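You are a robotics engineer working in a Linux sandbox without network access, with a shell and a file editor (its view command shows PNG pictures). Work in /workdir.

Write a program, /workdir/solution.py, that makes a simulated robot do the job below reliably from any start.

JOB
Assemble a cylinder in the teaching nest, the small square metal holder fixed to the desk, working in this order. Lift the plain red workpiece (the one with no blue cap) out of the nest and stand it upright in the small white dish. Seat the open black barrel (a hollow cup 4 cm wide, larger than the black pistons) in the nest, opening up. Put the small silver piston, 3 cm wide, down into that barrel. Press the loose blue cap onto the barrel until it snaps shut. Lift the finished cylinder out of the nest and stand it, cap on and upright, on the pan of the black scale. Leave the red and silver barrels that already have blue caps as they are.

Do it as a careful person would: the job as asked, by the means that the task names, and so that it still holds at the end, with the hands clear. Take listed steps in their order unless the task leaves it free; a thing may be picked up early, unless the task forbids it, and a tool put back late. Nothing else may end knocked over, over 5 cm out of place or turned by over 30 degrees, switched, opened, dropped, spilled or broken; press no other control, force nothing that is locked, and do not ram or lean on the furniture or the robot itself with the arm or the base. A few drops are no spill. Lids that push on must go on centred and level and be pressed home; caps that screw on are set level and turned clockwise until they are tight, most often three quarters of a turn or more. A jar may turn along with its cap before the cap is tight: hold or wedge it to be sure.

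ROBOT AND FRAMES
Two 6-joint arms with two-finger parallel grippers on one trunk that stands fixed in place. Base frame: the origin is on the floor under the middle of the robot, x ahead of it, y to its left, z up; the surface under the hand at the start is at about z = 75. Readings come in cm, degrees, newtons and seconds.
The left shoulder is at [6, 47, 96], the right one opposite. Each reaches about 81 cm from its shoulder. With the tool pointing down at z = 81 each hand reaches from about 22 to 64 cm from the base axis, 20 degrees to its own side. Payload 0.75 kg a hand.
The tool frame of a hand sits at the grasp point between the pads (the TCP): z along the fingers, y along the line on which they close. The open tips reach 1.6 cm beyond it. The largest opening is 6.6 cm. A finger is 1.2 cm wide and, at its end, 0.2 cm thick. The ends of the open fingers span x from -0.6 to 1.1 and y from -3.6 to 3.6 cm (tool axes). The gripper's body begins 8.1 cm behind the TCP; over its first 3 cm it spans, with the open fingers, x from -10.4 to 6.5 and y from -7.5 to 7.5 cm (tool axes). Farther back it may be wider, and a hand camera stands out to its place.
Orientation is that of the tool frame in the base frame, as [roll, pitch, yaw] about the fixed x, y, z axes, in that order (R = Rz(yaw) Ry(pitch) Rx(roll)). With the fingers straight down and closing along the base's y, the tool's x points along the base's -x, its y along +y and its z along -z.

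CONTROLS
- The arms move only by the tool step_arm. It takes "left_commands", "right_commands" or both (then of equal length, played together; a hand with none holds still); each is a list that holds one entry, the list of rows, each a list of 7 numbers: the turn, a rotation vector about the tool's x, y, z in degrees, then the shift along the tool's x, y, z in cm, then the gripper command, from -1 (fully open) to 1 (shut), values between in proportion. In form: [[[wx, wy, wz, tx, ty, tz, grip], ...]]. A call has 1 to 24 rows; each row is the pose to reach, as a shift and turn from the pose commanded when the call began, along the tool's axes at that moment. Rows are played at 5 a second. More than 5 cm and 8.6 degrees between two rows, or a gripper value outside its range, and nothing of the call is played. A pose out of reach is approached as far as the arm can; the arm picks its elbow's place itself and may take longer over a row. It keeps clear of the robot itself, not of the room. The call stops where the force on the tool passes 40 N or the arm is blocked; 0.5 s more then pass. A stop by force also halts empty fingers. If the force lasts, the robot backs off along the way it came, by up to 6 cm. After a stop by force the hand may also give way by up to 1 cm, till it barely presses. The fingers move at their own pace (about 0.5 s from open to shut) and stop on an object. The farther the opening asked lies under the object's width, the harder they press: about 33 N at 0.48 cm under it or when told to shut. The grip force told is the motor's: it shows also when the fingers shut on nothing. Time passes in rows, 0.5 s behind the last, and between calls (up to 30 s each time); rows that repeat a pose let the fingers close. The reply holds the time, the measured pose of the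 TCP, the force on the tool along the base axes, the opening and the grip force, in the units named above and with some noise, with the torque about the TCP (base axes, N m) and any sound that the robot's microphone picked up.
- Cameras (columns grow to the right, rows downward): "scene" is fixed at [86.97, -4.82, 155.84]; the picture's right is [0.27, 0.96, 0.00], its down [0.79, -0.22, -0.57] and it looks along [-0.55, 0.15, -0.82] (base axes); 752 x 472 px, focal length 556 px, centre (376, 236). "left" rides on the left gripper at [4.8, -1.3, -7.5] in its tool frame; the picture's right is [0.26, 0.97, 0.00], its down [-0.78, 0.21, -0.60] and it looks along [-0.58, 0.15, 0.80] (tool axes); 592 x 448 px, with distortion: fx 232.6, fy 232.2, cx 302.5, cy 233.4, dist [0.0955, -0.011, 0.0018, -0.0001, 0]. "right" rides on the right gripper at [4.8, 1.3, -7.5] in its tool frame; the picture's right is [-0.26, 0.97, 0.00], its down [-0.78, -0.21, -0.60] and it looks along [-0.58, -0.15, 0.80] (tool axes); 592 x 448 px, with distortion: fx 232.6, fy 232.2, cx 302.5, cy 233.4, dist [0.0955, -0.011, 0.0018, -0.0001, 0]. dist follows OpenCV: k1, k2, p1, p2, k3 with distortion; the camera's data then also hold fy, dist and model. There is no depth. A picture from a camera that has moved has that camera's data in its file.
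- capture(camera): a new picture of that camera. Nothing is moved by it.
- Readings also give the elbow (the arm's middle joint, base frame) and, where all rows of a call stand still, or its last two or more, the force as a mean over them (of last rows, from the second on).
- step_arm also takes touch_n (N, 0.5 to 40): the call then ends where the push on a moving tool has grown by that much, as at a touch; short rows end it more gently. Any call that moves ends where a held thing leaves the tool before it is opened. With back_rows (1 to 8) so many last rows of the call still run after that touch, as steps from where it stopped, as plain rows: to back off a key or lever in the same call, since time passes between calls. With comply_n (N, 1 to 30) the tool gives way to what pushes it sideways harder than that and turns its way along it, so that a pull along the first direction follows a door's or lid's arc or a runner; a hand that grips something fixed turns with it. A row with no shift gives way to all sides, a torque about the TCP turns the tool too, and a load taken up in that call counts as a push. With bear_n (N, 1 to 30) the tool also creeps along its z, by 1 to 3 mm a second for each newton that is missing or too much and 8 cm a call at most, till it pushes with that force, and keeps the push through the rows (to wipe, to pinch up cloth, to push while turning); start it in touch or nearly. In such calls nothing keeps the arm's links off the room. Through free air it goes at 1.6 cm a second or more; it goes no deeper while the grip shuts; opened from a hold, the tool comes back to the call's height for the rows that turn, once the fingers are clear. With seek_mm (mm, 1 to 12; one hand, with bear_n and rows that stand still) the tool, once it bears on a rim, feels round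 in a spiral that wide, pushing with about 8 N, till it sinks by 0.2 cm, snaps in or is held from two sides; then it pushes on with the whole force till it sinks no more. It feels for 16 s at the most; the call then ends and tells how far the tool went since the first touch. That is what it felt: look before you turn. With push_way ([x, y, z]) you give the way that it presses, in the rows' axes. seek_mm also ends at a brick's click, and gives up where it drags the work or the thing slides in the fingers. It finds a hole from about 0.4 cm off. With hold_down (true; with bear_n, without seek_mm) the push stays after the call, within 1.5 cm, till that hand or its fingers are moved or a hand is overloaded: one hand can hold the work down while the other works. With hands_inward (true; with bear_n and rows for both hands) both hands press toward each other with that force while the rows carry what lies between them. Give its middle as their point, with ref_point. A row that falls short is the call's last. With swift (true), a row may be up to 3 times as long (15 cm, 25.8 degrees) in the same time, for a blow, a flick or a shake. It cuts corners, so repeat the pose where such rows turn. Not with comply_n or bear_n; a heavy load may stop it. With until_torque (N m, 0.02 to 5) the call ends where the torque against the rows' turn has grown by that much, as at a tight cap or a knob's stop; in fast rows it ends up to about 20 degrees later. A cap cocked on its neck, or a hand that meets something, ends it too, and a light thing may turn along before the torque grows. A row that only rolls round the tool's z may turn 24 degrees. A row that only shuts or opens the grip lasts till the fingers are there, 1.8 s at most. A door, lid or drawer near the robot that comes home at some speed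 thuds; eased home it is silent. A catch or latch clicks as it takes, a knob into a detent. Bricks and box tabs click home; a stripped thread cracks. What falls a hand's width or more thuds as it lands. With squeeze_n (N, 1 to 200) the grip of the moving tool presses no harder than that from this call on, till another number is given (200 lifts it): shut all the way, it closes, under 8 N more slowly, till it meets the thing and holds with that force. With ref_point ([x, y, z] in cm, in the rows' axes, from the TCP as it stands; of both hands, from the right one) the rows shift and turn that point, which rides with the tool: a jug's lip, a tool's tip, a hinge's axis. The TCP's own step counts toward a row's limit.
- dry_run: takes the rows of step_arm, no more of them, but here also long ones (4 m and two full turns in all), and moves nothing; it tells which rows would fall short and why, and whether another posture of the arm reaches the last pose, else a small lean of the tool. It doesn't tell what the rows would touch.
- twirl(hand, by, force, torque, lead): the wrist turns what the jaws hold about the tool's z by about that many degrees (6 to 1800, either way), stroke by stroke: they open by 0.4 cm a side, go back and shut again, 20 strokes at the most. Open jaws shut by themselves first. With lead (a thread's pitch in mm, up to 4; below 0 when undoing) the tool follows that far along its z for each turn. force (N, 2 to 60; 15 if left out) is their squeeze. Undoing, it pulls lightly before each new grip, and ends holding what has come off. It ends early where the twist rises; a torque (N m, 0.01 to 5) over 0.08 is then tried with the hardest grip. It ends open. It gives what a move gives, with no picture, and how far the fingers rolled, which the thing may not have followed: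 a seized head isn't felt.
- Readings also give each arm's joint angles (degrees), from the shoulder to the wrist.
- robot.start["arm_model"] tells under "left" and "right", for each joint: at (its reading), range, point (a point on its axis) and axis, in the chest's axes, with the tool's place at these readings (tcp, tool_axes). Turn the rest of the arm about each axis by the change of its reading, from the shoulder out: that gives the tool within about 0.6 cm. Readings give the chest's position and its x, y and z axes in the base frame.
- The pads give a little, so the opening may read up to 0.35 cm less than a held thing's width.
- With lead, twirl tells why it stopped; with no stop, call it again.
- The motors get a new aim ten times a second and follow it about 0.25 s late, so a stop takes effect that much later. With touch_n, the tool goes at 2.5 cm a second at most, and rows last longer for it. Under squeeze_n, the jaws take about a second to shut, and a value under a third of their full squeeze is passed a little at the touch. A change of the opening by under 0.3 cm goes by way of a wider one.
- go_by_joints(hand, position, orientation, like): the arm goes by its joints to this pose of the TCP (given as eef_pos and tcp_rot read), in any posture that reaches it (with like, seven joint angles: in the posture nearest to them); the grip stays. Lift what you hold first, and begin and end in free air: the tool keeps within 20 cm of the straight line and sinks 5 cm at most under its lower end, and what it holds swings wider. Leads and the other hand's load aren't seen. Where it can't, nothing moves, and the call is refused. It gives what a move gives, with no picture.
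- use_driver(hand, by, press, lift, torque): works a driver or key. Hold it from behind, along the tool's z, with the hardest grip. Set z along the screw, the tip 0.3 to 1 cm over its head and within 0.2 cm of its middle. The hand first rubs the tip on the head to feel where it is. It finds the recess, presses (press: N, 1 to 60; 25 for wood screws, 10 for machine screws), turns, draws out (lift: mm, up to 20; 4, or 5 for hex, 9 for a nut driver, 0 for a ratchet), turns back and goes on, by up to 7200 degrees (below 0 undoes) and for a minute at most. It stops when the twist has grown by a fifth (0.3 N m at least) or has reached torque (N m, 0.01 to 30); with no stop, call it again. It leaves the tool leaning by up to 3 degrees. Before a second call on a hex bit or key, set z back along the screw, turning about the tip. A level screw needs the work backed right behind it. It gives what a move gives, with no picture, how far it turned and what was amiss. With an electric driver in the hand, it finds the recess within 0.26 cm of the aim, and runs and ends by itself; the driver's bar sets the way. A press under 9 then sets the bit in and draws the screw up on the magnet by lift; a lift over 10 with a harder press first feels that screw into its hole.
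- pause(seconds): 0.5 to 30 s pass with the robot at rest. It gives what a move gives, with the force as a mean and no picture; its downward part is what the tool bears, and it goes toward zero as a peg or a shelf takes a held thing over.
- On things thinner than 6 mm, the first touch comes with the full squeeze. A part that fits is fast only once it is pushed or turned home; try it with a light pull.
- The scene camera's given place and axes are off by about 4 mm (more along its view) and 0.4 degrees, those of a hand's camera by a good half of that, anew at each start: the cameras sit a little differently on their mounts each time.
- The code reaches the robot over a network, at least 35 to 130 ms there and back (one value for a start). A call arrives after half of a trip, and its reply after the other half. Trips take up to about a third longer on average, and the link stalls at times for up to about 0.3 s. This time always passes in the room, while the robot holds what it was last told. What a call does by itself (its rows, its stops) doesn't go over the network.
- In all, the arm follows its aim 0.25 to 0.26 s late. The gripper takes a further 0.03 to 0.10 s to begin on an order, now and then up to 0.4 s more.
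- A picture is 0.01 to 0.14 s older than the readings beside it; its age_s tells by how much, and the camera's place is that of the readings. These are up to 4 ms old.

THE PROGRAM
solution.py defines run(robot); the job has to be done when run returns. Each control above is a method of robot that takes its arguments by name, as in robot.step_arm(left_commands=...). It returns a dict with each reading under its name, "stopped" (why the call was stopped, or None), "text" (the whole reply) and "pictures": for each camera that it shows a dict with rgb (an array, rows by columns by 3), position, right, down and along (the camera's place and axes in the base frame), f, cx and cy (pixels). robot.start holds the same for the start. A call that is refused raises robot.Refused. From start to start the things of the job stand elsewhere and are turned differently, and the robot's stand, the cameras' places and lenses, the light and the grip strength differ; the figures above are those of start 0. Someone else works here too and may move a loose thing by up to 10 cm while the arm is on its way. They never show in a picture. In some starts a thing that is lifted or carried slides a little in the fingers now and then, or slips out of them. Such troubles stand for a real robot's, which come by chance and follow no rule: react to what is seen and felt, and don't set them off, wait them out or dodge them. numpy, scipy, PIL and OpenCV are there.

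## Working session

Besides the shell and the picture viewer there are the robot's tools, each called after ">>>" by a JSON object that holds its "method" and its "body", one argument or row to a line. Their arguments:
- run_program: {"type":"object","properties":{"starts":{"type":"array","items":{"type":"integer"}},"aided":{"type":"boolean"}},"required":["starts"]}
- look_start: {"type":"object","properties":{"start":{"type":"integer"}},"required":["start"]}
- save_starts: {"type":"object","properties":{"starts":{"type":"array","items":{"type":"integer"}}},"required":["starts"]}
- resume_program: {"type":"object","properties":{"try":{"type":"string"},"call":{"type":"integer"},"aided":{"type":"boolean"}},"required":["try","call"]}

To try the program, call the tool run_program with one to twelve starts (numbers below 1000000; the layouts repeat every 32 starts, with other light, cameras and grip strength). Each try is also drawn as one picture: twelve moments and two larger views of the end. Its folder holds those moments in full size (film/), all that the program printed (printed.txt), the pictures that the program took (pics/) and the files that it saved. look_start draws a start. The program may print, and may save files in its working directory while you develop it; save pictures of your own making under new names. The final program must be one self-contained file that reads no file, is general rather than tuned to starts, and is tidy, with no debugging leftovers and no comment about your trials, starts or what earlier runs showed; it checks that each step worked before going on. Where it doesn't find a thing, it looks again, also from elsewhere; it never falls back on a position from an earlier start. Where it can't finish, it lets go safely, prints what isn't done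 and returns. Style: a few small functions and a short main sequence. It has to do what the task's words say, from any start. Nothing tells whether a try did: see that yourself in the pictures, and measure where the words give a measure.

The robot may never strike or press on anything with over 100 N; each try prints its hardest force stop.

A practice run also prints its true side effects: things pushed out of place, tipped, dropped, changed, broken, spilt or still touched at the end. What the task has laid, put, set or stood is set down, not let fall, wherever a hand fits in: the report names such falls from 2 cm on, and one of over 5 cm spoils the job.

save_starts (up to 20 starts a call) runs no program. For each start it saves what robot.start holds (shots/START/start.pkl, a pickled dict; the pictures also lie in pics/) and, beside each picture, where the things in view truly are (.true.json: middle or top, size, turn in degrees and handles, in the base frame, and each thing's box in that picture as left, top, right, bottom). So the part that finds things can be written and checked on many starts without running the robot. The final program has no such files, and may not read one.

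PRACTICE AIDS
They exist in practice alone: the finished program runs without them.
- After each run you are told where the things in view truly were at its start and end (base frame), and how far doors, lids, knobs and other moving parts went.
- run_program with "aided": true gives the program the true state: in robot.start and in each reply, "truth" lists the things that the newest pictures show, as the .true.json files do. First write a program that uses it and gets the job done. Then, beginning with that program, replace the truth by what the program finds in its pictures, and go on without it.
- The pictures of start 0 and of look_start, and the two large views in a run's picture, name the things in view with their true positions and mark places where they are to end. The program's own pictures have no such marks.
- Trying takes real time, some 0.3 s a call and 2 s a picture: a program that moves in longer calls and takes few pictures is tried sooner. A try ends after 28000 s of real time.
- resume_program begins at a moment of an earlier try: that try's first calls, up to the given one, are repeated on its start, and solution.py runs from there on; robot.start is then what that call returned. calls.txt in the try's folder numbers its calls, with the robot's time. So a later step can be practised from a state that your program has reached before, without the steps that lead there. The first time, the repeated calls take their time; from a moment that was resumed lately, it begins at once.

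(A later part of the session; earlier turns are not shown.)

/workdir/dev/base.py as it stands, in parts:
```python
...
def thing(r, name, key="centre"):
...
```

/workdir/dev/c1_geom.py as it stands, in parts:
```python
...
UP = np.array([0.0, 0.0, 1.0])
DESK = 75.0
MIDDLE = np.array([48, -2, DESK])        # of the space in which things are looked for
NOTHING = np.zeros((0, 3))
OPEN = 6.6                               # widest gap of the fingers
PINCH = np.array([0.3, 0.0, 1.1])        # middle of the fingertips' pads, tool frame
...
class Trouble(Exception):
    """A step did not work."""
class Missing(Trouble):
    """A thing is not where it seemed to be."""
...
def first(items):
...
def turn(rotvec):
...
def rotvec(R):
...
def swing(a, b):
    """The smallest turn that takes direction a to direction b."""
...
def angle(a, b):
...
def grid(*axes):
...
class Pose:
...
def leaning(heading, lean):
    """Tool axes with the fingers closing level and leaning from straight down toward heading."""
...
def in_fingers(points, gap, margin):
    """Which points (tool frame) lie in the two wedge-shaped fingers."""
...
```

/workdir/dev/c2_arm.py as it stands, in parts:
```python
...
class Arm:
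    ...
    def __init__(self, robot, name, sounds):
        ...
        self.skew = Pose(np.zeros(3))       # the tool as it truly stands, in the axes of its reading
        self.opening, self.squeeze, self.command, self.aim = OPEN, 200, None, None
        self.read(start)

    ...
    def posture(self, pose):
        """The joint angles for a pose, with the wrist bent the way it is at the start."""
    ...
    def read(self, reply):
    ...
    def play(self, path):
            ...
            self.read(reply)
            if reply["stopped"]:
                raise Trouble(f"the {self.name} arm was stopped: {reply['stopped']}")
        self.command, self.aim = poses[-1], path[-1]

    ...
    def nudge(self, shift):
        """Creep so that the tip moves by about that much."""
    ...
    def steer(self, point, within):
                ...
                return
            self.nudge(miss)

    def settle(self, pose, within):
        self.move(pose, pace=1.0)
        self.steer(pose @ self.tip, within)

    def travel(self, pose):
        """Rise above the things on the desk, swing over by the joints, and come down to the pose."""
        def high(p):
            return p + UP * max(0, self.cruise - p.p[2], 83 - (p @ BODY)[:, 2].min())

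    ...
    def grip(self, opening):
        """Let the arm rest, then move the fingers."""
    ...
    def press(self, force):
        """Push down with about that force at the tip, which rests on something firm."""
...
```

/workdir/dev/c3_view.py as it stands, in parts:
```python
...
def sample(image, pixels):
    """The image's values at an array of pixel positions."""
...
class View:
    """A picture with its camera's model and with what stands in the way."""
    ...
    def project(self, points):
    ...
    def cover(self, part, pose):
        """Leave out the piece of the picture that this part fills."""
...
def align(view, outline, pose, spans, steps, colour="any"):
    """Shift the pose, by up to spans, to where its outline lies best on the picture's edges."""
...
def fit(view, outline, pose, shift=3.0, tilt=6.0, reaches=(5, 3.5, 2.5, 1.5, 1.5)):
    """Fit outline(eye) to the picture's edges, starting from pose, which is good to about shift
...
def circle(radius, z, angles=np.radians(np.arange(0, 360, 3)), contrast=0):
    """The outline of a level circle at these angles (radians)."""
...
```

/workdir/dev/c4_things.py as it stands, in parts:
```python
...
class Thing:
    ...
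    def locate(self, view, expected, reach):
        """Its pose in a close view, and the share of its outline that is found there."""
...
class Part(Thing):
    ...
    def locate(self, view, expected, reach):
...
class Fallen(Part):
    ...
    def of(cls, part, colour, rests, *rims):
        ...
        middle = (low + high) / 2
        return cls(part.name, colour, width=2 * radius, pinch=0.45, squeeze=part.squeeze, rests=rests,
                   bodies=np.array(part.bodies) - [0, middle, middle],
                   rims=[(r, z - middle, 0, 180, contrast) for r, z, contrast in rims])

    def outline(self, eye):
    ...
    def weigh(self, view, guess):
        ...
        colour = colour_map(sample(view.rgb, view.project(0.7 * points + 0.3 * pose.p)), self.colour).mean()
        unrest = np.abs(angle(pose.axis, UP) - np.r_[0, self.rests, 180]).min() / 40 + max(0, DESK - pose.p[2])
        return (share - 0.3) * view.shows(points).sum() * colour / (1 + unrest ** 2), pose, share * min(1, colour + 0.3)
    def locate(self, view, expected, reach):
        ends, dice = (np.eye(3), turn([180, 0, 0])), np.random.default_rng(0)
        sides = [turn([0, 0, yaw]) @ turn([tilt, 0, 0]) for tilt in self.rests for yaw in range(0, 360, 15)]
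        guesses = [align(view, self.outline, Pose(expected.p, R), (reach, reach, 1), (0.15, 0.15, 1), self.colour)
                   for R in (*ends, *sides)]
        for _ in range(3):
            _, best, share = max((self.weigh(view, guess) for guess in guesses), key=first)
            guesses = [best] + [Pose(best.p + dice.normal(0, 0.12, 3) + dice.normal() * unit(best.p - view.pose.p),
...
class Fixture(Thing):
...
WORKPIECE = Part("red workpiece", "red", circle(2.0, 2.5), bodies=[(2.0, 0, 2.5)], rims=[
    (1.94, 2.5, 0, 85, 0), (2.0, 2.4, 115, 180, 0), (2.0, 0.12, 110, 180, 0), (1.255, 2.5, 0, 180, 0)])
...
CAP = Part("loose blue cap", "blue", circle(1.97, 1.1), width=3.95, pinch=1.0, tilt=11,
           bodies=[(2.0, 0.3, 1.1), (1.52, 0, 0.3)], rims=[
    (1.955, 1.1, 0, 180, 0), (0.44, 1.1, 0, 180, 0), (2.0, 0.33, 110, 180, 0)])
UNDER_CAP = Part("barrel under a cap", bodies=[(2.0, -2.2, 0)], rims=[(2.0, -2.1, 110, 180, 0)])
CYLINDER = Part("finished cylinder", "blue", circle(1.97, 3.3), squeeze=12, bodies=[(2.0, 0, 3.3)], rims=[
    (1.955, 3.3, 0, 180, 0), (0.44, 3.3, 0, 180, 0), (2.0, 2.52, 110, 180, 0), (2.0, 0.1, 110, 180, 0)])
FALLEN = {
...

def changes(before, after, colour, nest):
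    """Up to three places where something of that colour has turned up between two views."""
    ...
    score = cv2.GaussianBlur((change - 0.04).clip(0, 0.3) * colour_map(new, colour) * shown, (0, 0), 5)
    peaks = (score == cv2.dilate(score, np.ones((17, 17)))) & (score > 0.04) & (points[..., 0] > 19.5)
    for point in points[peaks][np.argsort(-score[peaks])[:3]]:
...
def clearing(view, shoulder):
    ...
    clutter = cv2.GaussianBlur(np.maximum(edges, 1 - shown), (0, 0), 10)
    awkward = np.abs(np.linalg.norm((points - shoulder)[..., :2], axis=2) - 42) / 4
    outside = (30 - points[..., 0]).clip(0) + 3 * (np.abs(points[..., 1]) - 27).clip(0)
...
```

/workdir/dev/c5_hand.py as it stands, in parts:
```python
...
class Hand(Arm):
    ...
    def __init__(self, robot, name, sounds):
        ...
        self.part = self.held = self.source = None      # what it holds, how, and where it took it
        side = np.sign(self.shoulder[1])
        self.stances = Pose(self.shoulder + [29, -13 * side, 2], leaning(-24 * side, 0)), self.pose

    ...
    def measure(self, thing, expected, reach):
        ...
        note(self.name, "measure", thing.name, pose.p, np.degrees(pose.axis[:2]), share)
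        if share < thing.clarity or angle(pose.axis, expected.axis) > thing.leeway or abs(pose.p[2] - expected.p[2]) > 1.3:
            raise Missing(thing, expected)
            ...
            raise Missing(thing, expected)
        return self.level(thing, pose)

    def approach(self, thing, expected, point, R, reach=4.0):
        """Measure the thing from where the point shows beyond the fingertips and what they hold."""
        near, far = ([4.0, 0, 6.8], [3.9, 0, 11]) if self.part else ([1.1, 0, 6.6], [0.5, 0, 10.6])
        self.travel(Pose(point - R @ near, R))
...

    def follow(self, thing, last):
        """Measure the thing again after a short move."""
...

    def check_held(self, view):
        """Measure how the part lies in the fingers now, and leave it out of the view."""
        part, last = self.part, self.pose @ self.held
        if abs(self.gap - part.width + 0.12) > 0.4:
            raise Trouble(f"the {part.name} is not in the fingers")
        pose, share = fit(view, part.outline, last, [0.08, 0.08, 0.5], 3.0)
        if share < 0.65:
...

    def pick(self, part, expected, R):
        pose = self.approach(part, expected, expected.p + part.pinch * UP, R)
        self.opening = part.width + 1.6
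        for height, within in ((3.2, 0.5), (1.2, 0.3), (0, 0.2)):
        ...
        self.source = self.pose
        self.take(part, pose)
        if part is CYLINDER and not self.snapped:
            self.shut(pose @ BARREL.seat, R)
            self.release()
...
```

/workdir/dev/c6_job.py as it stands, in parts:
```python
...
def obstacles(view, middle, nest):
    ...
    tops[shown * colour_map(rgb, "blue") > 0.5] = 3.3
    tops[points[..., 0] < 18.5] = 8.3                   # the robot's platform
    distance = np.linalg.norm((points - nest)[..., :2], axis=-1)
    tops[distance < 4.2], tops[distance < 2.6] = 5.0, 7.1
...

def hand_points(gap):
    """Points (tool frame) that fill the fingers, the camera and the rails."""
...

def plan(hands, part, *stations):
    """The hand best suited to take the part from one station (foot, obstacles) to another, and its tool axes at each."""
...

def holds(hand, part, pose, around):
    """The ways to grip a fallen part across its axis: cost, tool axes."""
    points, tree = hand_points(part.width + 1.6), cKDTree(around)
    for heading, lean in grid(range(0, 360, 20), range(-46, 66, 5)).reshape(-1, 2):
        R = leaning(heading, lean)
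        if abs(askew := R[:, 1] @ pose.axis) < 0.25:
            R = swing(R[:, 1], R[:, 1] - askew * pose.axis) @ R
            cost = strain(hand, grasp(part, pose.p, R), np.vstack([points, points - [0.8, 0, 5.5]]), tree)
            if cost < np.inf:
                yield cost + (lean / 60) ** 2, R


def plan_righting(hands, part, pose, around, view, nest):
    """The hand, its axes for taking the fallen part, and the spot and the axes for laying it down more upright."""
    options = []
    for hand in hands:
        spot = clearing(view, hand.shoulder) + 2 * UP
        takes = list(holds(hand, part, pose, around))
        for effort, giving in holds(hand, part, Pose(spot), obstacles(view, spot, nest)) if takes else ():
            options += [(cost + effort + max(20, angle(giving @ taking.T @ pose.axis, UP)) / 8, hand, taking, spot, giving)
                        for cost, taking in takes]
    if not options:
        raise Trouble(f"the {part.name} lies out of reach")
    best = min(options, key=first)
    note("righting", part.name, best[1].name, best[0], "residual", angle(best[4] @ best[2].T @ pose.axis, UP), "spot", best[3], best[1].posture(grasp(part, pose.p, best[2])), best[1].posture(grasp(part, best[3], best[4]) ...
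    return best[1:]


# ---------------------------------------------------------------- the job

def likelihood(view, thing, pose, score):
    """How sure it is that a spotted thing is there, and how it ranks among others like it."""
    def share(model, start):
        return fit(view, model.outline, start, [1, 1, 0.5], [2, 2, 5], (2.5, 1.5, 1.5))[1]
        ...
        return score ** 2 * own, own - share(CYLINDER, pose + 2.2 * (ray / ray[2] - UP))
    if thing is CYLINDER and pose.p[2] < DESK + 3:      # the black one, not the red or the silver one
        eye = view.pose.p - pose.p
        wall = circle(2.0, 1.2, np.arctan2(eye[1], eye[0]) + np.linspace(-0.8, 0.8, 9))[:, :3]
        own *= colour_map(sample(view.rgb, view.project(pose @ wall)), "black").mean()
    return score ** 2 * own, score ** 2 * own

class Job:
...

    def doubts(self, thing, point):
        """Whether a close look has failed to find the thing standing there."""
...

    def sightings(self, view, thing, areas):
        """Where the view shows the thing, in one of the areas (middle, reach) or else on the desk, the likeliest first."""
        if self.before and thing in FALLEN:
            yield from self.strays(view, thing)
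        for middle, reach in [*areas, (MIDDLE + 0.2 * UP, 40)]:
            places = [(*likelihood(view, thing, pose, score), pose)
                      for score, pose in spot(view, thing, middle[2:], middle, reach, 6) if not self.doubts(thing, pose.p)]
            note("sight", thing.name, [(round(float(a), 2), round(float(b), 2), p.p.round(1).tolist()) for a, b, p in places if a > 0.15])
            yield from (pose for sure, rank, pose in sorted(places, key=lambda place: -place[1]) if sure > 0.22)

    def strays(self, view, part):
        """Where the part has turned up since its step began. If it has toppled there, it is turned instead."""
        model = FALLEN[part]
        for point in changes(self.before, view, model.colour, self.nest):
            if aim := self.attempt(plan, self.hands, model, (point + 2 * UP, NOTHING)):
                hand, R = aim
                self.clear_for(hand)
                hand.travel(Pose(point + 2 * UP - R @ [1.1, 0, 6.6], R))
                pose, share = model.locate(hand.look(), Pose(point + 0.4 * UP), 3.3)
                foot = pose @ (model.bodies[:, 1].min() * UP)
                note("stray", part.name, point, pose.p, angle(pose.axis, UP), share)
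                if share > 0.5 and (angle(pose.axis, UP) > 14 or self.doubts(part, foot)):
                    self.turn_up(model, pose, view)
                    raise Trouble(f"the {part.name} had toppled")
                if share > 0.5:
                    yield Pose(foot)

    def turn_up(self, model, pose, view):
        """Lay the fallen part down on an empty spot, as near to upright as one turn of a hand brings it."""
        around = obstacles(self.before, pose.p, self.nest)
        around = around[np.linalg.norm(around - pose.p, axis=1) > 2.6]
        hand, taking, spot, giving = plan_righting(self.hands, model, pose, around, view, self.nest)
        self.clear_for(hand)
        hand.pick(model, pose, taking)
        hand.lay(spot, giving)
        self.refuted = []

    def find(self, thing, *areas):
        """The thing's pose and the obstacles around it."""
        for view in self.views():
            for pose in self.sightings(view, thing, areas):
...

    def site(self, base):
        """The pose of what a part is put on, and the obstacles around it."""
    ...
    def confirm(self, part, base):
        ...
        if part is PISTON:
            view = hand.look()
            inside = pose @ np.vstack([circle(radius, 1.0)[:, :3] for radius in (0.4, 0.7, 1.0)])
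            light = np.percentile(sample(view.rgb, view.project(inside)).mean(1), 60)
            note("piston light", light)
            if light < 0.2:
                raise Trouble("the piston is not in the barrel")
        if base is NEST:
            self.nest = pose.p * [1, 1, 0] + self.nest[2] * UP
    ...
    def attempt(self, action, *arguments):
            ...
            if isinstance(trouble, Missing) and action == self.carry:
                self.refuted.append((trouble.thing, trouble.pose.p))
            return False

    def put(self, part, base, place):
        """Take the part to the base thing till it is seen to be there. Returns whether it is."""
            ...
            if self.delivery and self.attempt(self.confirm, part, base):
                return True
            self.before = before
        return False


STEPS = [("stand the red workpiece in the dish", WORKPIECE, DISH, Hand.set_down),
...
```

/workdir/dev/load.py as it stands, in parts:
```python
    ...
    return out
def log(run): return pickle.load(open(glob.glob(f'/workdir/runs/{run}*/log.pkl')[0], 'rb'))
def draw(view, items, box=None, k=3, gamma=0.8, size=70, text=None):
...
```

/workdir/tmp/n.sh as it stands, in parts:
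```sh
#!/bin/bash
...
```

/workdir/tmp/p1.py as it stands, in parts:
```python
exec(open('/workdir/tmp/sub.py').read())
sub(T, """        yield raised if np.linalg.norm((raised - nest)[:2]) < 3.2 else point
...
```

View /workdir/tmp/z.png

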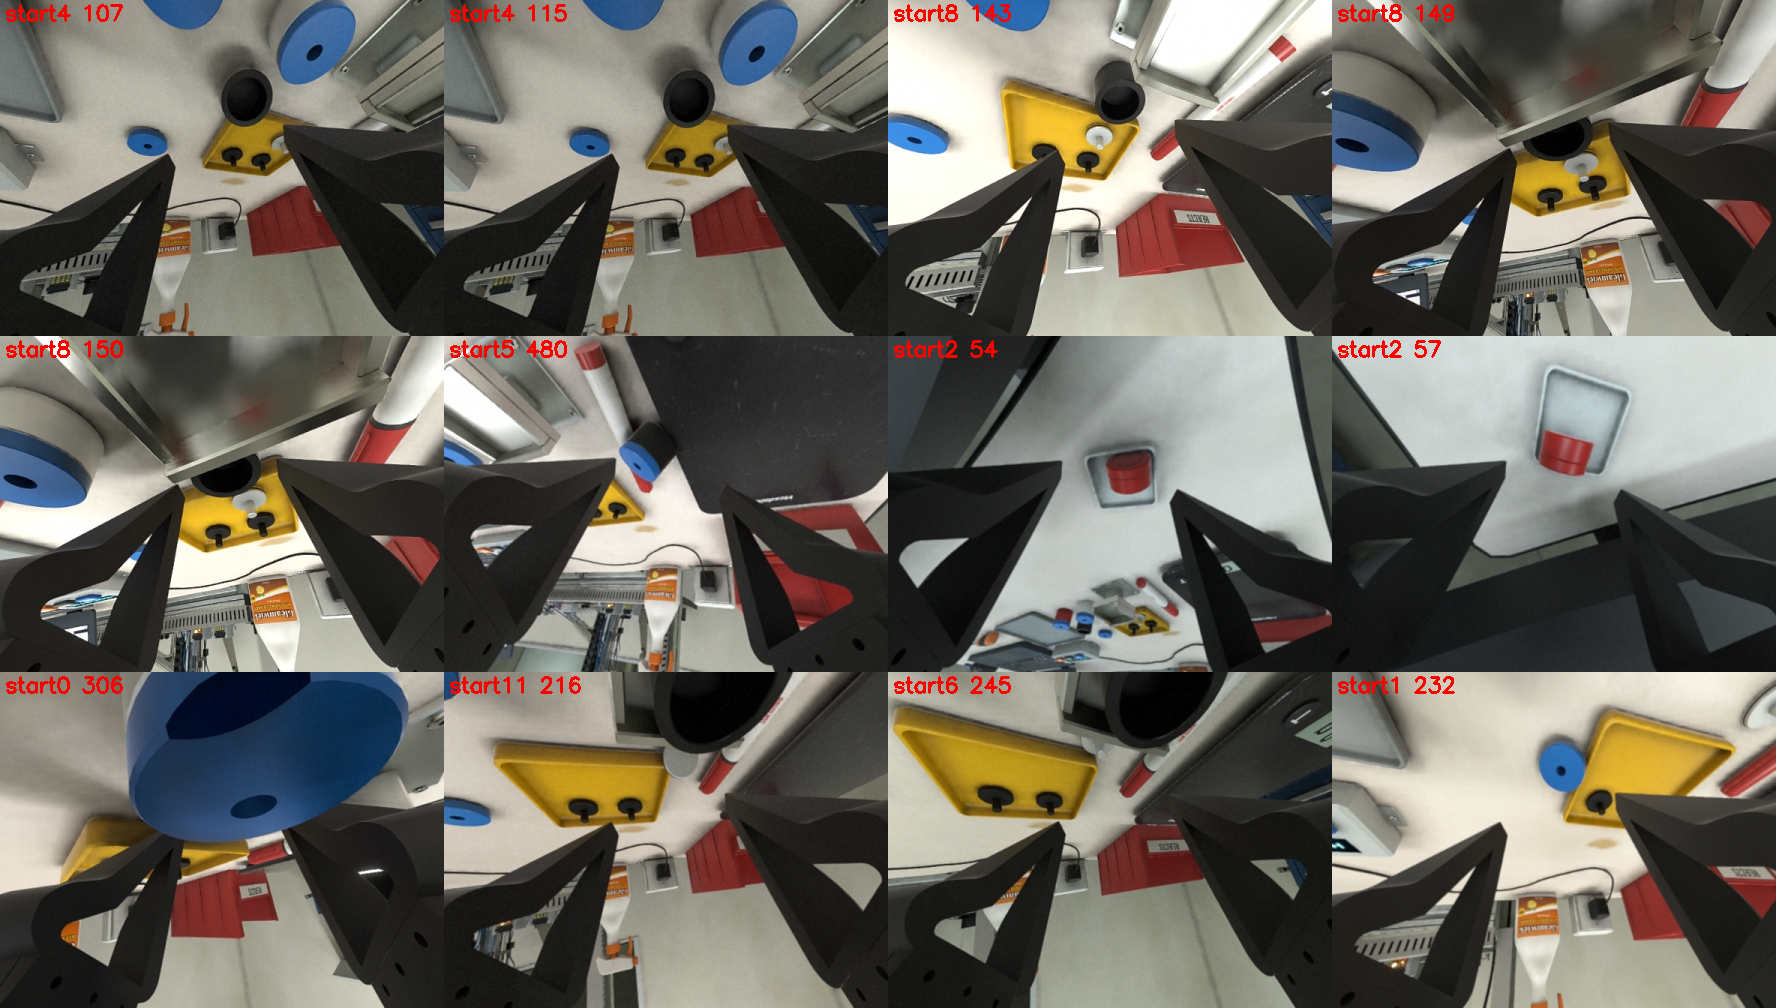

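```bash
cd /workdir && sed -i "s#glob.glob(f'/workdir/runs/{run}\*/log.pkl')\[0\]#sorted(glob.glob(f'/workdir/runs/{run}*/log.pkl'))[0]#" dev/load.py; awk -F'[][]' '($2>=286 && $2<=306) || ($2>=376 && $2<=396)' runs/027_start10/notes.txt | grep -v VIEW | sed 's/  */ /g; s/\[ /[/g' | cut -c1-110; python3 - <<'EOF'
exec(open('dev/load.py').read())
L=log('027_start10')
for i in list(range(300,308,2))+list(range(383,397)):
    e=L[i]; r=e['r']; h='right'
    if h+'_eef_pos' in r: print(i,e['call'],r[h+'_eef_pos'],r[h+'_tcp_rot'],r[h+'_ft_force'],r[h+'_finger_gap'],r.get('heard'))
EOF
```

```text
[286] right held [0.86 -0. 1.79] [-0.71 -0. -0.7 ] 0.87 3.86
[286] right follow black barrel [48.3 -7.05 78.55] [1.3 1.07] 0.71 skew [2.04 -1.43 -1.34]
[287] steer [-0.03 -0.18 -0.19] lead [0.15 -0.08 -0.24 -0.11 0.17 0.14]
[288] steer [0.03 0.07 0.2 ] lead [-0.04 -0.32 -0.32 -0.05 -0.05 0.03]
[289] steer [0.05 -0.06 0.13] lead [0.02 -2.59 -0.42 -0.12 -0.18 -0.16]
[290] steer [-0. -0.06 0.08] lead [0.02 -2.7 -0.36 -0.35 0.3 -0.04]
[290] sink 1.82 lead [0.02 -2.7 -0.36 -0.35 0.3 -0.04]
[291] sink 1.43 lead [-0.05 -0.27 -0.37 -0.16 -0.2 -0.11]
[292] sink 1.15 lead [0.04 0.03 -0.38 -0.06 -0.04 -0.09]
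[293] sink 1.05 lead [0.02 0.43 -0.29 0.21 -0.02 -0.18]
[294] slide [-0.29 0.14 0.07] []
[295] slide [0.06 0.23 0.07] []
[296] slide [0.21 0.17 0.06] []
[298] steer [-0.29 -0.22 0. ] lead [-0.03 -1.5 -0.36 0.44 -0.22 -0.47]
[299] steer [0.08 -0.1 0.2 ] lead [0.03 -2.68 -0.45 0.03 0.53 0.12]
[300] steer [0.06 0.11 0.16] lead [0.01 -2.84 -0.31 -0.46 0.13 0.3 ]
[301] steer [0.08 -0.02 0.08] lead [0. -2.86 -0.45 -0.82 -0.3 0.58]
[304] press 8 [-0.2 0.1 -0.18] []
[305] press 16 [-0.48 0.08 -0.37] []
[306] TROUBLE the right arm was stopped: stopped in row 5 (right hand): the force on the tool passed its limit
[376] right held [0.76 0.14 2.23] [-0.47 -0.01 -0.88] 0.93 4.16
[376] right follow black barrel [48.79 -6.31 78.6 ] [0.86 1.63] 0.64 skew [1.9 -1.1 -1.42]
[377] steer [-0.06 -0.08 0.12] lead [0.03 -0.52 0.1 -0.17 -0.28 0.06]
[378] steer [-0.07 0.05 0.14] lead [-0. -2.83 -0.08 0.07 -0.12 -0.1 ]
[379] steer [0.08 0.09 0.12] lead [-0. -2.81 -0.64 0.26 0.12 0.01]
[380] steer [0.07 -0.03 0.02] lead [-0.02 -2.87 -0.3 0.13 -0.59 -0.12]
[380] sink 1.88 lead [-0.02 -2.87 -0.3 0.13 -0.59 -0.12]
[381] sink 1.44 lead [0. -0.37 -0.37 -0.1 0.2 -0.03]
[382] sink 1.28 lead [-0. 0.03 -0.37 -0. 0.01 0. ]
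[383] sink 1.25 lead [0.08 0.48 -0.23 -0.02 -0.09 0.09]
[384] slide [-0.11 -0.15 0.05] ['snap']
[385] slide [-0.1 -0.13 0.04] ['snap']
[386] slide [0.18 0.19 0.11] ['snap']
[388] steer [-0.38 -0.11 -0.35] lead [0.04 -1.48 -0.47 0.11 -0.02 -0.03]
[389] steer [-0.23 -0.08 -0.3 ] lead [0.07 -0.25 -0.37 0.29 0.54 0.23]
[390] steer [0. -0.02 -0.11] lead [0.06 -0.17 -0.35 0.04 0.43 0.17]
300 step_arm [47.95, -7.14, 82.96] [-179.5, 33.0, -164.7] [5.2, 6.2, -8.4] 4.93 None
302 step_arm [47.88, -6.97, 83.04] [-179.9, 32.9, -164.5] [-0.3, 0.8, -0.9] 4.93 None
304 step_arm [47.79, -6.99, 82.97] [178.4, 32.2, -166.4] [4.9, 5.7, 12.5] 3.81 None
306 step_arm [46.12, -7.55, 80.54] [175.0, 26.0, -172.8] [-0.7, 1.7, 0.3] 0.0 None
383 step_arm [48.71, -6.47, 83.7] [178.4, 14.9, -137.7] [-10.6, -9.2, 9.7] 4.1 None
384 step_arm [48.88, -6.37, 83.5] [178.7, 15.3, -137.8] [-8.2, -7.9, 9.2] 4.1 snap
385 step_arm [48.89, -6.35, 83.49] [178.6, 15.3, -137.8] [-11.7, -10.5, 10.2] 4.1 None
386 step_arm [49.14, -6.07, 83.56] [178.3, 16.4, -138.1] [-5.1, -5.1, 14.8] 4.1 None
387 step_arm [49.13, -6.07, 83.58] [178.3, 16.4, -138.1] [0.9, -0.7, 2.6] 4.1 None
388 step_arm [49.19, -6.11, 83.59] [178.4, 16.5, -138.1] [1.3, 0.2, -1.2] 5.01 None
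389 step_arm [49.05, -6.14, 83.54] [178.0, 16.1, -138.2] [-1.3, -1.7, 3.7] 5.01 None
390 step_arm [48.83, -6.2, 83.35] [177.5, 15.4, -138.4] [-3.4, -1.9, 4.0] 4.99 None
391 step_arm [48.88, -6.18, 83.35] [177.6, 15.6, -138.4] [2.9, 2.4, -0.3] 5.02 None
392 step_arm [48.91, -6.16, 83.34] [177.6, 15.7, -138.4] [0.9, 1.8, -0.5] 0.21 None
393 step_arm [48.91, -6.16, 83.34] [177.6, 15.7, -138.4] [1.4, 1.7, -0.5] 0.21 None
394 step_arm [48.92, -6.16, 83.35] [177.6, 15.8, -138.3] [3.0, 0.9, -0.6] 5.17 None
395 step_arm [48.9, -6.25, 86.01] [177.8, 15.3, -138.1] [0.8, 1.3, -8.6] 5.17 None
396 step_arm [48.3, -6.79, 86.66] [178.1, 14.9, -137.8] [4.1, 4.0, 2.8] 6.58 None
```

```bash
cd /workdir && tmp/n.sh 027_start5 470 520 | grep -v "calibrate\|VIEW" | cut -c1-170 | head -14; python3 - <<'EOF'
import glob,re,numpy as np,collections
gaps=collections.defaultdict(list); fin=collections.defaultdict(list); press=collections.Counter()
for run in ('023','025','027'):
  for d in sorted(glob.glob(f'/workdir/runs/{run}_*')):
    last=None; part=None; steer=None
    for l in open(d+'/notes.txt'):
        m=re.search(r'\] plan (.*) (left|right) ',l)
        if m: part=m.group(1)
        if ' held ' in l: gaps[run,part].append(float(l.split()[-1]))
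        if 'steer' in l: steer=np.linalg.norm([float(x) for x in l.split('steer')[1].split('lead')[0].strip(' []').split()])
        elif steer is not None:
            if run!='027': fin[l.split()[1] if l.split()[1] not in('left','right') else l.split()[2]].append(steer)
            steer=None
        if '] press' in l and run!='027': press[l.split()[2],'snap' in l]+=1
for k,v in sorted(gaps.items()): print(k,np.percentile(v,[0,5,50,95,100]).round(2))
for k,v in fin.items(): print(k,len(v),np.sort(v)[-5:].round(2))
print(press)
EOF
```

```text
[472] sight scale [(0.2, 0.2, [57.6, 17.0, 75.2])]
[475] sight scale [(0.62, 0.62, [56.5, 17.0, 75.2])]
[477] plan finished cylinder left [(0.5, 22, [38.0, 48.0, 69.0, -3.0, 42.0, 2.0])]
[480] stray finished cylinder [54. 10. 76.3] [54.56 7.36 78.09] 90.63 0.41
[483] plan finished cylinder left [(0.5, 22, [38.0, 48.0, 69.0, -3.0, 42.0, 2.0])]
[486] stray finished cylinder [54. 10. 76.3] [55.42 6.95 76.6 ] 94.17 0.39
[488] plan finished cylinder left [(1.1, 28, [40.0, 51.0, 63.0, -3.0, 38.0, 2.0])]
[490] stray finished cylinder [55.5 6.5 76.3] [54.52 6.55 76.11] 88.07 0.39
[490] plan finished cylinder right [(0.0, 4, [29.0, 40.0, 81.0, -1.0, 56.0, 2.0])]
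[494] stray finished cylinder [50.5 -23. 76.3] [50.18 -18.94 76.61] 0.96 0.8
[494] TROUBLE the finished cylinder is out of reach
[497] left measure finished cylinder [57.61 16.95 77. ] [0. 0.] 0
[499] left measure finished cylinder [57.61 16.95 77. ] [0. 0.] 0
[499] TROUBLE the finished cylinder is not at [57.6 17. 77. ]Traceback (most recent call last):
  File "<stdin>", line 9, in <module>
ValueError: could not convert string to float: 'one'
```

```bash
cd /workdir && python3 - <<'EOF'
import glob,re,numpy as np,collections
gaps=collections.defaultdict(list); fin=collections.defaultdict(list); press=collections.Counter()
for run in ('023','025','027'):
  for d in sorted(glob.glob(f'/workdir/runs/{run}_*')):
    last=None; part=None; steer=None
    for l in open(d+'/notes.txt'):
        m=re.search(r'\] plan (.*) (left|right) ',l)
        if m: part=m.group(1)
        if ' held [' in l: gaps[run,part].append(float(l.split()[-1]))
        if 'steer' in l: steer=np.linalg.norm([float(x) for x in l.split('steer')[1].split('lead')[0].strip(' []').split()])
        elif steer is not None:
            if run!='027': fin[l.split()[1] if l.split()[1] not in('left','right') else l.split()[2]].append(steer)
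            steer=None
        if '] press' in l and run!='027': press[l.split()[2],'snap' in l]+=1
for k,v in sorted(gaps.items()): print(k,np.percentile(v,[0,5,50,95,100]).round(2))
for k,v in fin.items(): print(k,len(v),np.sort(v)[-5:].round(2))
print(press)
EOF
grep -h "\] press" runs/02[35]*/notes.txt | sed 's/  */ /g' | cut -c1-60 | paste - - - | column -t -s$'\t'; cat tmp/g1.py
```

```text
('023', 'black barrel') [3.79 3.79 3.82 3.89 3.89]
('023', 'finished cylinder') [3.79 3.79 3.89 3.94 3.94]
('023', 'loose blue cap') [3.77 3.77 3.84 3.92 3.92]
('023', 'red workpiece') [3.82 3.82 3.86 3.86 3.86]
('023', 'silver piston') [0.61 0.61 0.62 0.66 0.66]
('025', 'black barrel') [3.76 3.77 3.84 3.9  3.92]
('025', 'finished cylinder') [3.86 3.86 3.96 3.97 3.98]
('025', 'loose blue cap') [3.75 3.76 3.87 3.89 3.89]
('025', 'red workpiece') [3.83 3.83 3.84 3.88 3.89]
('025', 'silver piston') [0.61 0.61 0.63 0.66 0.66]
('027', 'black barrel') [3.79 3.81 3.87 3.92 3.92]
('027', 'finished cylinder') [3.89 3.89 3.9  3.93 3.93]
('027', 'loose blue cap') [3.78 3.78 3.84 4.18 4.18]
('027', 'red workpiece') [3.82 3.82 3.84 3.86 3.86]
('027', 'silver piston') [0.62 0.62 0.64 1.83 2.81]
follow 389 [0.44 0.45 1.08 1.1  1.1 ]
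grasp 129 [0.18 0.46 1.07 1.1  1.15]
held 224 [0.38 0.38 0.39 0.39 0.39]
sink 125 [0.15 0.15 0.15 0.15 0.15]
press 17 [0.12 0.13 0.13 0.13 0.14]
measure 6 [0.08 0.08 0.1  0.1  0.12]
Counter({('8', True): 16, ('8', False): 1, ('16', True): 1})
exec(open('dev/load.py').read())
def note(*a): print('   ',*a)
class Fake: Refused=KeyError
for i in map(int,sys.argv[1:]):
    r=Fake(); r.start=start(i); job=Job(r); t0=time.time(); print(i)
    job.views=lambda: iter([View(r.start['pictures']['scene'])])
    note_=note
    for task,part,base,_ in STEPS:
        try:
            note=lambda *a:None
            site,around=job.site(base); source,near=job.find(part) if part is not CYLINDER else (Pose(job.nest),NOTHING)
            note=note_
            plan(job.hands,part,(source.p,near),(site@base.seat,around))
        except Trouble as e: print('   !',e)
    print('   %.0fs'%(time.time()-t0))bash: column: command not found
```

```bash
cd /workdir && python3 - <<'EOF'
import glob,re,numpy as np,collections
for run in ('023','025'):
  for d in sorted(glob.glob(f'/workdir/runs/{run}_*')):
    steer=None
    for l in open(d+'/notes.txt'):
        if 'steer' in l: steer=np.linalg.norm([float(x) for x in l.split('steer')[1].split('lead')[0].strip(' []').split()]); ls=l
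        elif steer is not None:
            if steer>0.42: print(d[-11:],' '.join(ls.split()),'|',' '.join(l.split())[:70])
            steer=None
EOF
```

```text
023_start14 [80] steer [0.14 0.18 0.38] lead [-0.08 -0.4 -0.95 0.63 -0.1 -0.52] | [81] right follow silver piston [64.57 -8.54 75.6 ] [ 0.13 -0.09] 0.85
/023_start2 [179] steer [ 0.18 -0.15 0.39] lead [-0.39 -0.82 -0.27 0.57 -0.53 -0.5 ] | [180] right follow loose blue cap [ 65.18 -24.51 75.29] [0.26 0.08] 0.
/023_start8 [275] steer [-0.37 0.17 -1.02] lead [ 0.04 1.16 -0.07 0.23 0.52 0.37] | [277] left follow finished cylinder [57.62 13.1 74.63] [0.07 0.03] 0.6
/023_start8 [283] steer [-0.42 0.17 -1.06] lead [ 0.06 1.2 -0.08 0.2 0.15 -0.05] | [284] grasp [ 0.45 -0.19 1.08] [1.84 0.01 3.81]
/023_start8 [327] steer [-0.42 0.24 -0.99] lead [-0.02 1.13 -0.12 -0.43 0.39 0.01] | [329] left follow finished cylinder [57.14 13.55 74.68] [ 0.05 -0.04] 
/023_start8 [335] steer [-0.36 0.16 -1. ] lead [0.09 1.12 0.03 0.05 0.5 0.42] | [336] grasp [ 0.37 -0.16 1. ] [ 1.94 -0.2 3.63]
/023_start8 [382] steer [-0.34 0.24 -1. ] lead [-0.03 1.09 -0.03 -1.11 0.53 -0.33] | [384] left follow finished cylinder [59.22 13.41 74.8 ] [-0.03 0.19] 0
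/023_start8 [390] steer [-0.33 0.23 -1.02] lead [ 0.03 1.13 -0.11 -0.98 0.06 0.24] | [391] grasp [ 0.33 -0.22 1.01] [ 2.17 -0.22 3.48]
025_start18 [28] steer [-0.21 0.04 -0.41] lead [ 0.11 0.55 0.06 0.36 -0.16 -0.14] | [29] grasp [ 0.22 -0.05 0.41]
```

```bash
cd /workdir && cat > tmp/g2.py <<'EOF'
# plans on the shown layouts -> file
exec(open('dev/load.py').read())
from multiprocessing import Pool
import os
cv2.setNumThreads(1)
def one(i):
    r=_Fake(); r.start=start(i); job=Job(r); out=[]
    job.views=lambda: iter([View(r.start['pictures']['scene'])]); T=truth(i)
    cache=f'tmp/st_{i}.pkl'
    if os.path.exists(cache): st=pickle.load(open(cache,'rb'))
    else:
        st=[]
        for task,part,base,_ in STEPS:
            try:
                site,around=job.site(base); source,near=job.find(part,(job.nest,2.5)) if part is WORKPIECE else job.find(part) if part is not CYLINDER else (Pose(job.nest),NOTHING)
                st.append(((source.p,near),(site@base.seat,around)))
            except Trouble as e: st.append(None)
        pickle.dump(st,open(cache,'wb'))
    for (task,part,base,_),s in zip(STEPS,st):
        try:
            hand,a,b=plan(job.hands,part,*s)
            d=lambda R,p:(round(angle(R[:,2],-UP)),round(float((np.degrees(np.arctan2(*ahead(R)[1::-1])-np.arctan2(*(p-hand.shoulder)[1::-1]))+180)%360-180)))
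            out.append(f'{hand.name[0]}{d(a,s[0][0])}{d(b,s[1][0])}'.replace(' ',''))
        except (Trouble,TypeError) as e: out.append('--')
    return f'{i} '+' '.join(out)
with Pool(2) as P:
    for s in P.imap(one,range(20)): print(s,flush=True)
EOF
time python3 tmp/g2.py > tmp/plans_old.txt; cat tmp/plans_old.txt
```

```text
0 l(22,0)(22,30) r(28,0)(28,0) l(46,-15)(22,0) r(46,30)(35,0) l(22,0)(22,0)
1 r(16,0)(16,0) r(16,0)(16,0) r(40,15)(16,0) r(28,0)(17,0) l(40,0)(40,-30)
2 r(22,0)(22,0) r(16,0)(16,0) r(40,30)(16,0) r(28,0)(17,0) l(34,0)(34,-30)
3 r(16,0)(16,0) r(16,0)(16,0) r(40,30)(16,0) r(28,0)(17,0) l(40,-15)(40,30)
4 l(22,0)(22,-45) r(34,30)(34,0) l(52,0)(28,0) r(46,30)(35,0) l(22,0)(22,0)
5 r(22,0)(22,0) r(22,0)(22,0) r(46,15)(22,0) r(34,-15)(23,0) l(28,0)(28,-15)
6 r(22,0)(22,0) r(28,0)(28,0) r(40,0)(16,0) r(40,-15)(29,0) l(46,15)(46,-30)
7 r(22,0)(22,0) r(22,0)(22,0) r(40,15)(16,0) r(34,15)(23,0) l(28,0)(28,-15)
8 r(28,0)(28,0) r(16,0)(16,0) r(40,30)(16,0) r(28,0)(17,0) l(40,-15)(40,-30)
9 r(16,0)(16,0) r(34,-15)(34,-30) r(40,30)(16,0) r(28,-15)(17,0) l(22,0)(22,0)
10 l(40,0)(40,-45) r(16,15)(16,0) r(34,15)(10,0) r(28,0)(17,0) l(40,0)(40,-30)
11 l(34,0)(34,-45) r(22,0)(22,0) r(52,30)(28,0) r(34,-15)(23,0) l(28,0)(28,-15)
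12 -- r(16,0)(16,0) r(40,30)(16,0) r(28,15)(17,0) l(22,0)(22,-15)
13 r(22,0)(22,-15) r(22,0)(22,0) r(40,15)(16,0) r(34,-15)(23,0) l(34,0)(34,-30)
14 r(22,0)(22,0) r(22,0)(22,0) r(46,15)(22,0) r(34,0)(23,0) l(46,15)(46,30)
15 l(22,0)(22,45) r(16,0)(16,0) r(40,30)(16,0) r(28,-15)(17,0) l(22,0)(22,0)
16 l(40,15)(40,-45) r(40,-15)(40,-30) r(40,30)(16,0) r(28,0)(17,0) l(40,15)(40,30)
17 r(22,0)(22,0) r(34,-15)(34,-30) r(46,30)(22,0) r(34,15)(23,0) l(28,0)(28,-15)
18 l(28,0)(28,-45) r(22,-30)(22,0) r(52,30)(28,0) r(34,15)(23,0) l(28,0)(28,-15)
19 l(10,0)(10,0) r(22,0)(22,0) l(34,-15)(10,0) r(40,-30)(29,0) l(10,0)(10,0)
real	2m0.837s
user	3m51.468s
sys	0m2.846s
```

```bash
cd /workdir && mkdir -p dev/old/v027 && cp dev/c[0-9]_*.py dev/old/v027/ && cat > tmp/p2.py <<'EOF'
exec(open('/workdir/tmp/sub.py').read())
# arm
sub(A, """        self.opening, self.squeeze, self.command, self.aim = OPEN, 200, None, None
""", """        self.opening, self.squeeze, self.command, self.aim, self.knocks = OPEN, 200, None, None, 0
""")
sub(A, """            if reply["stopped"]:
""", """            if reply["stopped"]:
                self.knocks += "force" in reply["stopped"]
""")
sub(A, """            self.nudge(miss)

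    def settle""", """            self.nudge(miss)
        if np.linalg.norm(point - self.pose @ self.tip) > 0.8:
            raise Trouble(f"something is in the {self.name} hand's way")

    def settle""")
sub(A, "83 - (p @ BODY)[:, 2].min())", "PLATFORM[1] + 1 - (p @ BODY)[:, 2].min())")
sub(G, """MIDDLE = """, """PLATFORM = 18.0, 83.3                    # the robot's own: its front edge and its top
MIDDLE = """)
# things
sub(T, """        ends, dice = (np.eye(3), turn([180, 0, 0])), np.random.default_rng(0)
        sides = [turn([0, 0, yaw]) @ turn([tilt, 0, 0]) for tilt in self.rests for yaw in range(0, 360, 15)]
        guesses = [align(view, self.outline, Pose(expected.p, R), (reach, reach, 1), (0.15, 0.15, 1), self.colour)
                   for R in (*ends, *sides)]
""", """        ends, dice = (np.eye(3), turn([180, 0, 0])), np.random.default_rng(0)
        tilted = [turn([0, 0, yaw]) @ turn([tilt, 0, 0]) for tilt in (28, 55, *self.rests, 150)
                  for yaw in np.arange(0, 360, 15 / np.sin(np.radians(tilt)))]
        guesses = [align(view, self.outline, Pose(expected.p, R), (reach, reach, 1), (0.15, 0.15, 1), self.colour)
                   for R in (expected.R, *ends, *tilted)]
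""")
sub(T, "self.rests, 180]).min() / 40", "self.rests, 180]).min() / 50")
sub(T, "axis=2) - 42) / 4", "axis=2) - 45) / 4")
sub(T, """def changes(before""", '''def blackness(view, pose):
    """How black the wall of a barrel that stands there is, from 0 to 1."""
    eye = view.pose.p - pose.p
    wall = circle(2.0, 1.2, np.arctan2(eye[1], eye[0]) + np.linspace(-0.8, 0.8, 9))[:, :3]
    return colour_map(sample(view.rgb, view.project(pose @ wall)), "black").mean()


def is_bystander(view, thing, pose):
    """Whether what seems to be the thing, in a close view, is one of the barrels that came with a cap."""
    if pose.p[2] > DESK + 3.5:
        return False
    if thing is CAP:
        return fit(view, UNDER_CAP.outline, pose, 0.05, 1, (2.5, 1.5))[1] > 0.48
    return thing is CYLINDER and blackness(view, pose) < 0.3


def changes(before''')
sub(T, "(points[..., 0] > 19.5)", "(points[..., 0] > PLATFORM[0] + 1.5)")
# hand
between(H, "        if share < thing.clarity or angle(pose.axis", "        return self.level(thing, pose)", """        tilt = min(angle(pose.axis, end * expected.axis) for end in (1, -1))
        if share < thing.clarity or tilt > thing.leeway or abs(pose.p[2] - expected.p[2]) > 1.3 or is_bystander(view, thing, pose):
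            raise Missing(thing, expected)
""")
sub(H, """        side = np.sign(self.shoulder[1])
""", """        self.failures = []                              # tool poses that have led to nothing
        side = np.sign(self.shoulder[1])
""")
sub(H, """        if abs(self.gap - part.width + 0.12) > 0.4:
            raise Trouble(f"the {part.name} is not in the fingers")
        pose, share""", """        self.check_gap()
        pose, share""")
sub(H, """    def check_held(self, view):""", '''    def check_gap(self):
        if not -0.5 < self.gap - self.part.width < 0.12:
            name = self.part.name
            self.release()
            raise Trouble(f"the fingers do not hold the {name}")

    def check_held(self, view):''')
sub(H, """    def pick(self, part, expected, R):
""", """    def pick(self, part, expected, R):
        self.failures.append(grasp(part, expected.p, R))
""")
sub(H, """        self.take(part, pose)
        if part is CYLINDER""", """        self.take(part, pose)
        self.failures.pop()
        if part is CYLINDER""")
sub(H, """part.squeeze
        self.grip(0)
""", """part.squeeze
        self.grip(0)
        self.check_gap()
""")
# planning
sub(J, """    tops[points[..., 0] < 18.5] = 8.3                   # the robot's platform
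""", """    tops[points[..., 0] < PLATFORM[0] + 0.5] = PLATFORM[1] - DESK
""")
between(J, "def hand_points(gap):", "def plan(hands", '''def sweep(part):
    """Points (tool frame) that must be free for gripping the part: fingers, rails, camera and its line of sight."""
    space = grid(np.arange(-2.2, 2.5, 0.6), np.arange(-6.6, 6.7, 0.6), np.arange(1.5, -5, -0.8)).reshape(-1, 3)
    camera = grid(np.arange(3.5, 6.6), np.arange(-3, 3.1), [-7.5, -9, -11]).reshape(-1, 3)
    rails = grid([-3.5, -0.5, 2.5], [-7.5, -6, 6, 7.5], [-8.1]).reshape(-1, 3)
    sight = [np.linspace([x, 0, z], PINCH, 14)[:-4] for x, z in ((4.8, -7.5), (4.0, -13))]
    return np.vstack([space[in_fingers(space, part.width + 1.6, 0.1)], camera, rails, *sight,
                      space[in_fingers(space, OPEN, 0.1)] + PINCH - SIGHT])


def strain(hand, tool, points, tree):
    """How hard a tool pose is for the arm, how near it brings the points to the obstacles, and how it has fared."""
    stretch = np.linalg.norm(tool @ [[0, 0, -20], [0, 0, -26]] + 3 * UP - hand.shoulder, axis=1).max()
    x, _, z = (tool @ BODY).T
    with suppress(Trouble):
        if 22 < stretch < 58.5 and np.all(z > 1 + np.where(x < PLATFORM[0] + 3, PLATFORM[1], DESK)):
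            q = hand.posture(tool)
            if np.all((hand.limits[0] + 8 < q) & (q < hand.limits[1] - 8)):
                crowding = (1.3 - tree.query(tool @ points)[0]).clip(0)
                failed = [max(0, 2 - np.linalg.norm([*(tool.p - old.p) / 2, *rotvec(tool.R @ old.R.T) / 25]))
                          for old in hand.failures]
                return np.sum(np.square([*crowding, *failed, max(0, stretch - 53.5) / 2, max(0, 32 - q[4]) / 7]))
    return np.inf


def best_turn(hand, part, foot, around, lean):
    """The easiest way to turn the hand for gripping the part on the point foot: cost, tool axes."""
    way, points, tree = foot - hand.shoulder, sweep(part), cKDTree(around)
    turns = {aside: leaning(np.degrees(np.arctan2(way[1], way[0])) + aside, lean) for aside in range(-75, 76, 15)}
    liberty = 25 if part.tilt and not len(around) else 50       # the wrist gives way when it presses sideways
    return min(((strain(hand, grasp(part, foot, R), points, tree) + (aside / liberty) ** 2 + (lean / 30) ** 2, R)
                for aside, R in turns.items()), key=first)


''')
between(J, "def holds(hand", "# ---------------------------------------------------------------- the job", '''def holds(hand, part, pose, around):
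    """The ways to grip a fallen part across its axis: cost, tool axes."""
    points, tree = sweep(part), cKDTree(around)
    for heading, lean in grid(range(0, 360, 20), range(-46, 66, 5)).reshape(-1, 2):
        R = leaning(heading, lean)
        if abs(askew := R[:, 1] @ pose.axis) < 0.45:
            R = swing(R[:, 1], R[:, 1] - askew * pose.axis) @ R
            cost = strain(hand, grasp(part, pose.p, R), points, tree)
            if cost < np.inf:
                yield cost + (lean / 60) ** 2 + (R[2, 1] / 0.15) ** 2, R


def most_upright(ways, axis):
    """Of these ways to hold a part, with that axis in the tool's frame, the best for laying it down: cost, tool axes."""
    return min(((cost + max(20, angle(R @ axis, UP)) / 8, R) for cost, R in ways), key=first, default=(np.inf, None))


def plan_righting(hands, part, pose, around, view, nest):
    """The hand and its axes for taking the fallen part, and the spot and the ways for laying it down."""
    options = []
    for hand in hands:
        spot = clearing(view, hand.shoulder) + 2 * UP
        ways = sorted(holds(hand, part, Pose(spot), obstacles(view, spot, nest)), key=first)[:200]
        options += [(cost + most_upright(ways, pose.axis @ R)[0], hand, R, spot, ways)
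                    for cost, R in holds(hand, part, pose, around)]
    cost, *best = min(options, key=first, default=[np.inf])
    if cost == np.inf:
        raise Trouble(f"the {part.name} lies out of reach")
    note("righting", part.name, best[0].name, cost, "residual", angle(most_upright(best[3], pose.axis @ best[1])[1] @ best[1].T @ pose.axis, UP), "spot", best[2], best[0].posture(grasp(part, pose.p, best[1])))
    return best


''')
between(J, "    if thing is CYLINDER and pose.p[2] < DESK + 3:", "    return score ** 2 * own, score", """    if thing is CYLINDER and pose.p[2] < DESK + 3:      # the black one, not the red or the silver one
        own *= blackness(view, pose)
""")
between(J, "    def doubts(self", "    def site(self", '''    def sightings(self, view, thing, areas):
        """Where the view shows the thing, in one of the areas (middle, reach) or else on the desk, the likeliest first."""
        if self.before and view.tool is None and thing in FALLEN:
            yield from self.strays(view, thing)
        for middle, reach in [*areas, (MIDDLE + 0.2 * UP, 40)]:
            places = [(*likelihood(view, thing, pose, score), pose) for score, pose in spot(view, thing, middle[2:], middle, reach, 6)
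                      if not any(other is thing and np.linalg.norm(p - pose.p) < 2 for other, p in self.refuted)]
            note("sight", thing.name, [(round(float(a), 2), round(float(b), 2), p.p.round(1).tolist()) for a, b, p in places if a > 0.15])
            yield from (pose for sure, rank, pose in sorted(places, key=lambda place: -place[1]) if sure > 0.22)

    def beside(self, point):
        """The obstacles around a part that has fallen there."""
        around = obstacles(self.before, point, self.nest)
        return around[np.linalg.norm(around - point, axis=1) > 2.6]

    def strays(self, view, part):
        """Where the part has turned up since its step began. If it has toppled there, it is turned instead."""
        model = FALLEN[part]
        for point in changes(self.before, view, model.colour, self.nest):
            if aim := self.attempt(plan, self.hands, model, (point + 2 * UP, self.beside(point))):
                hand, R = aim
                self.clear_for(hand)
                close, pose, share = hand.examine(model, point, R)
                foot = Pose(pose @ (model.bodies[:, 1].min() * UP))
                note("stray", part.name, point, pose.p, angle(pose.axis, UP), share)
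                if share > 0.5 and not (angle(pose.axis, UP) < 20 and is_bystander(close, part, foot)):
                    if angle(pose.axis, UP) > 10:
                        self.turn_up(model, pose, view)
                    yield foot

    def turn_up(self, model, pose, view):
        """Lay the fallen part down on an empty spot, as near to upright as one turn of a hand brings it."""
        hand, R, spot, ways = plan_righting(self.hands, model, pose, self.beside(pose.p), view, self.nest)
        self.clear_for(hand)
        hand.pick(model, pose, R)
        hand.lay(spot, most_upright(ways, hand.held.axis)[1])
        raise Trouble(f"the {model.name} had toppled")

    def find(self, thing, *areas):
        """The thing's pose and the obstacles around it."""
        for view in self.views():
            for pose in self.sightings(view, thing, areas):
                if pose.p[2] > DESK + 3:
                    return pose, NOTHING
                return pose, obstacles(view.cover(thing, pose) if isinstance(thing, Part) else view, pose.p, self.nest)
        self.refuted = []
        raise Trouble(f"the {thing.name} is not to be seen")

''')
between(J, "            view = hand.look()\n            inside", "        if base is NEST:", """            view = hand.look()
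            rod, rim = (np.median(sample(view.rgb, view.project(pose @ circle(*ring)[:, :3]))) for ring in ((0.15, 2.3), (1.78, 2.5)))
            note("piston light", rod / rim)
            if rod < 2 * rim:
                raise Trouble("the piston is not in the barrel")
""")
sub(J, """                self.refuted.append((trouble.thing, trouble.pose.p))
""", """                self.refuted.append((trouble.thing, trouble.pose.p))
            for hand in self.hands:     # a stop resets the commands of both arms
                hand.command = None
""")
sub(J, """                return True
            self.before = before
""", """                return True
            if sum(hand.knocks for hand in self.hands) > 2:
                break
            self.before = before
""")
sub(G, """BODY = """, """SIGHT = np.array([1.1, 0.0, 6.6])        # where the hand's camera sees a thing well, tool frame
BODY = """)
sub(H, "([1.1, 0, 6.6], [0.5, 0, 10.6])", "(SIGHT, [0.5, 0, 10.6])")
sub(H, """    def follow(self""", '''    def examine(self, model, point, R):
        """Look closely for a fallen part near the point: the view, the part's pose, the share of its outline found."""
        self.travel(Pose(point + 2 * UP - R @ SIGHT, R))
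        view = self.look()
        pose, share = model.locate(view, Pose(point + 0.4 * UP), 3.3)
        if share <= 0.5:
            self.failures.append(grasp(model, point + 2 * UP, R))
        return view, pose, share

    def follow(self''')
EOF
python3 tmp/p2.py && python3 tmp/g2.py > tmp/plans_new.txt; diff tmp/plans_old.txt tmp/plans_new.txt | grep "^>" 
```

```text
> 2 r(28,-15)(28,30) r(16,0)(16,0) r(40,30)(16,0) r(28,0)(17,0) l(34,0)(34,-30)
> 7 r(22,0)(22,15) r(22,0)(22,0) r(40,15)(16,0) r(34,15)(23,0) l(28,0)(28,-15)
> 11 l(34,0)(34,-45) r(22,0)(22,0) r(40,15)(16,0) r(34,-15)(23,0) l(28,0)(28,-15)
> 13 r(22,0)(22,30) r(22,0)(22,0) r(40,15)(16,0) r(34,-15)(23,0) l(34,0)(34,-30)
> 17 l(28,0)(28,-45) r(34,-15)(34,-30) r(46,30)(22,0) r(34,15)(23,0) l(28,0)(28,-15)
```

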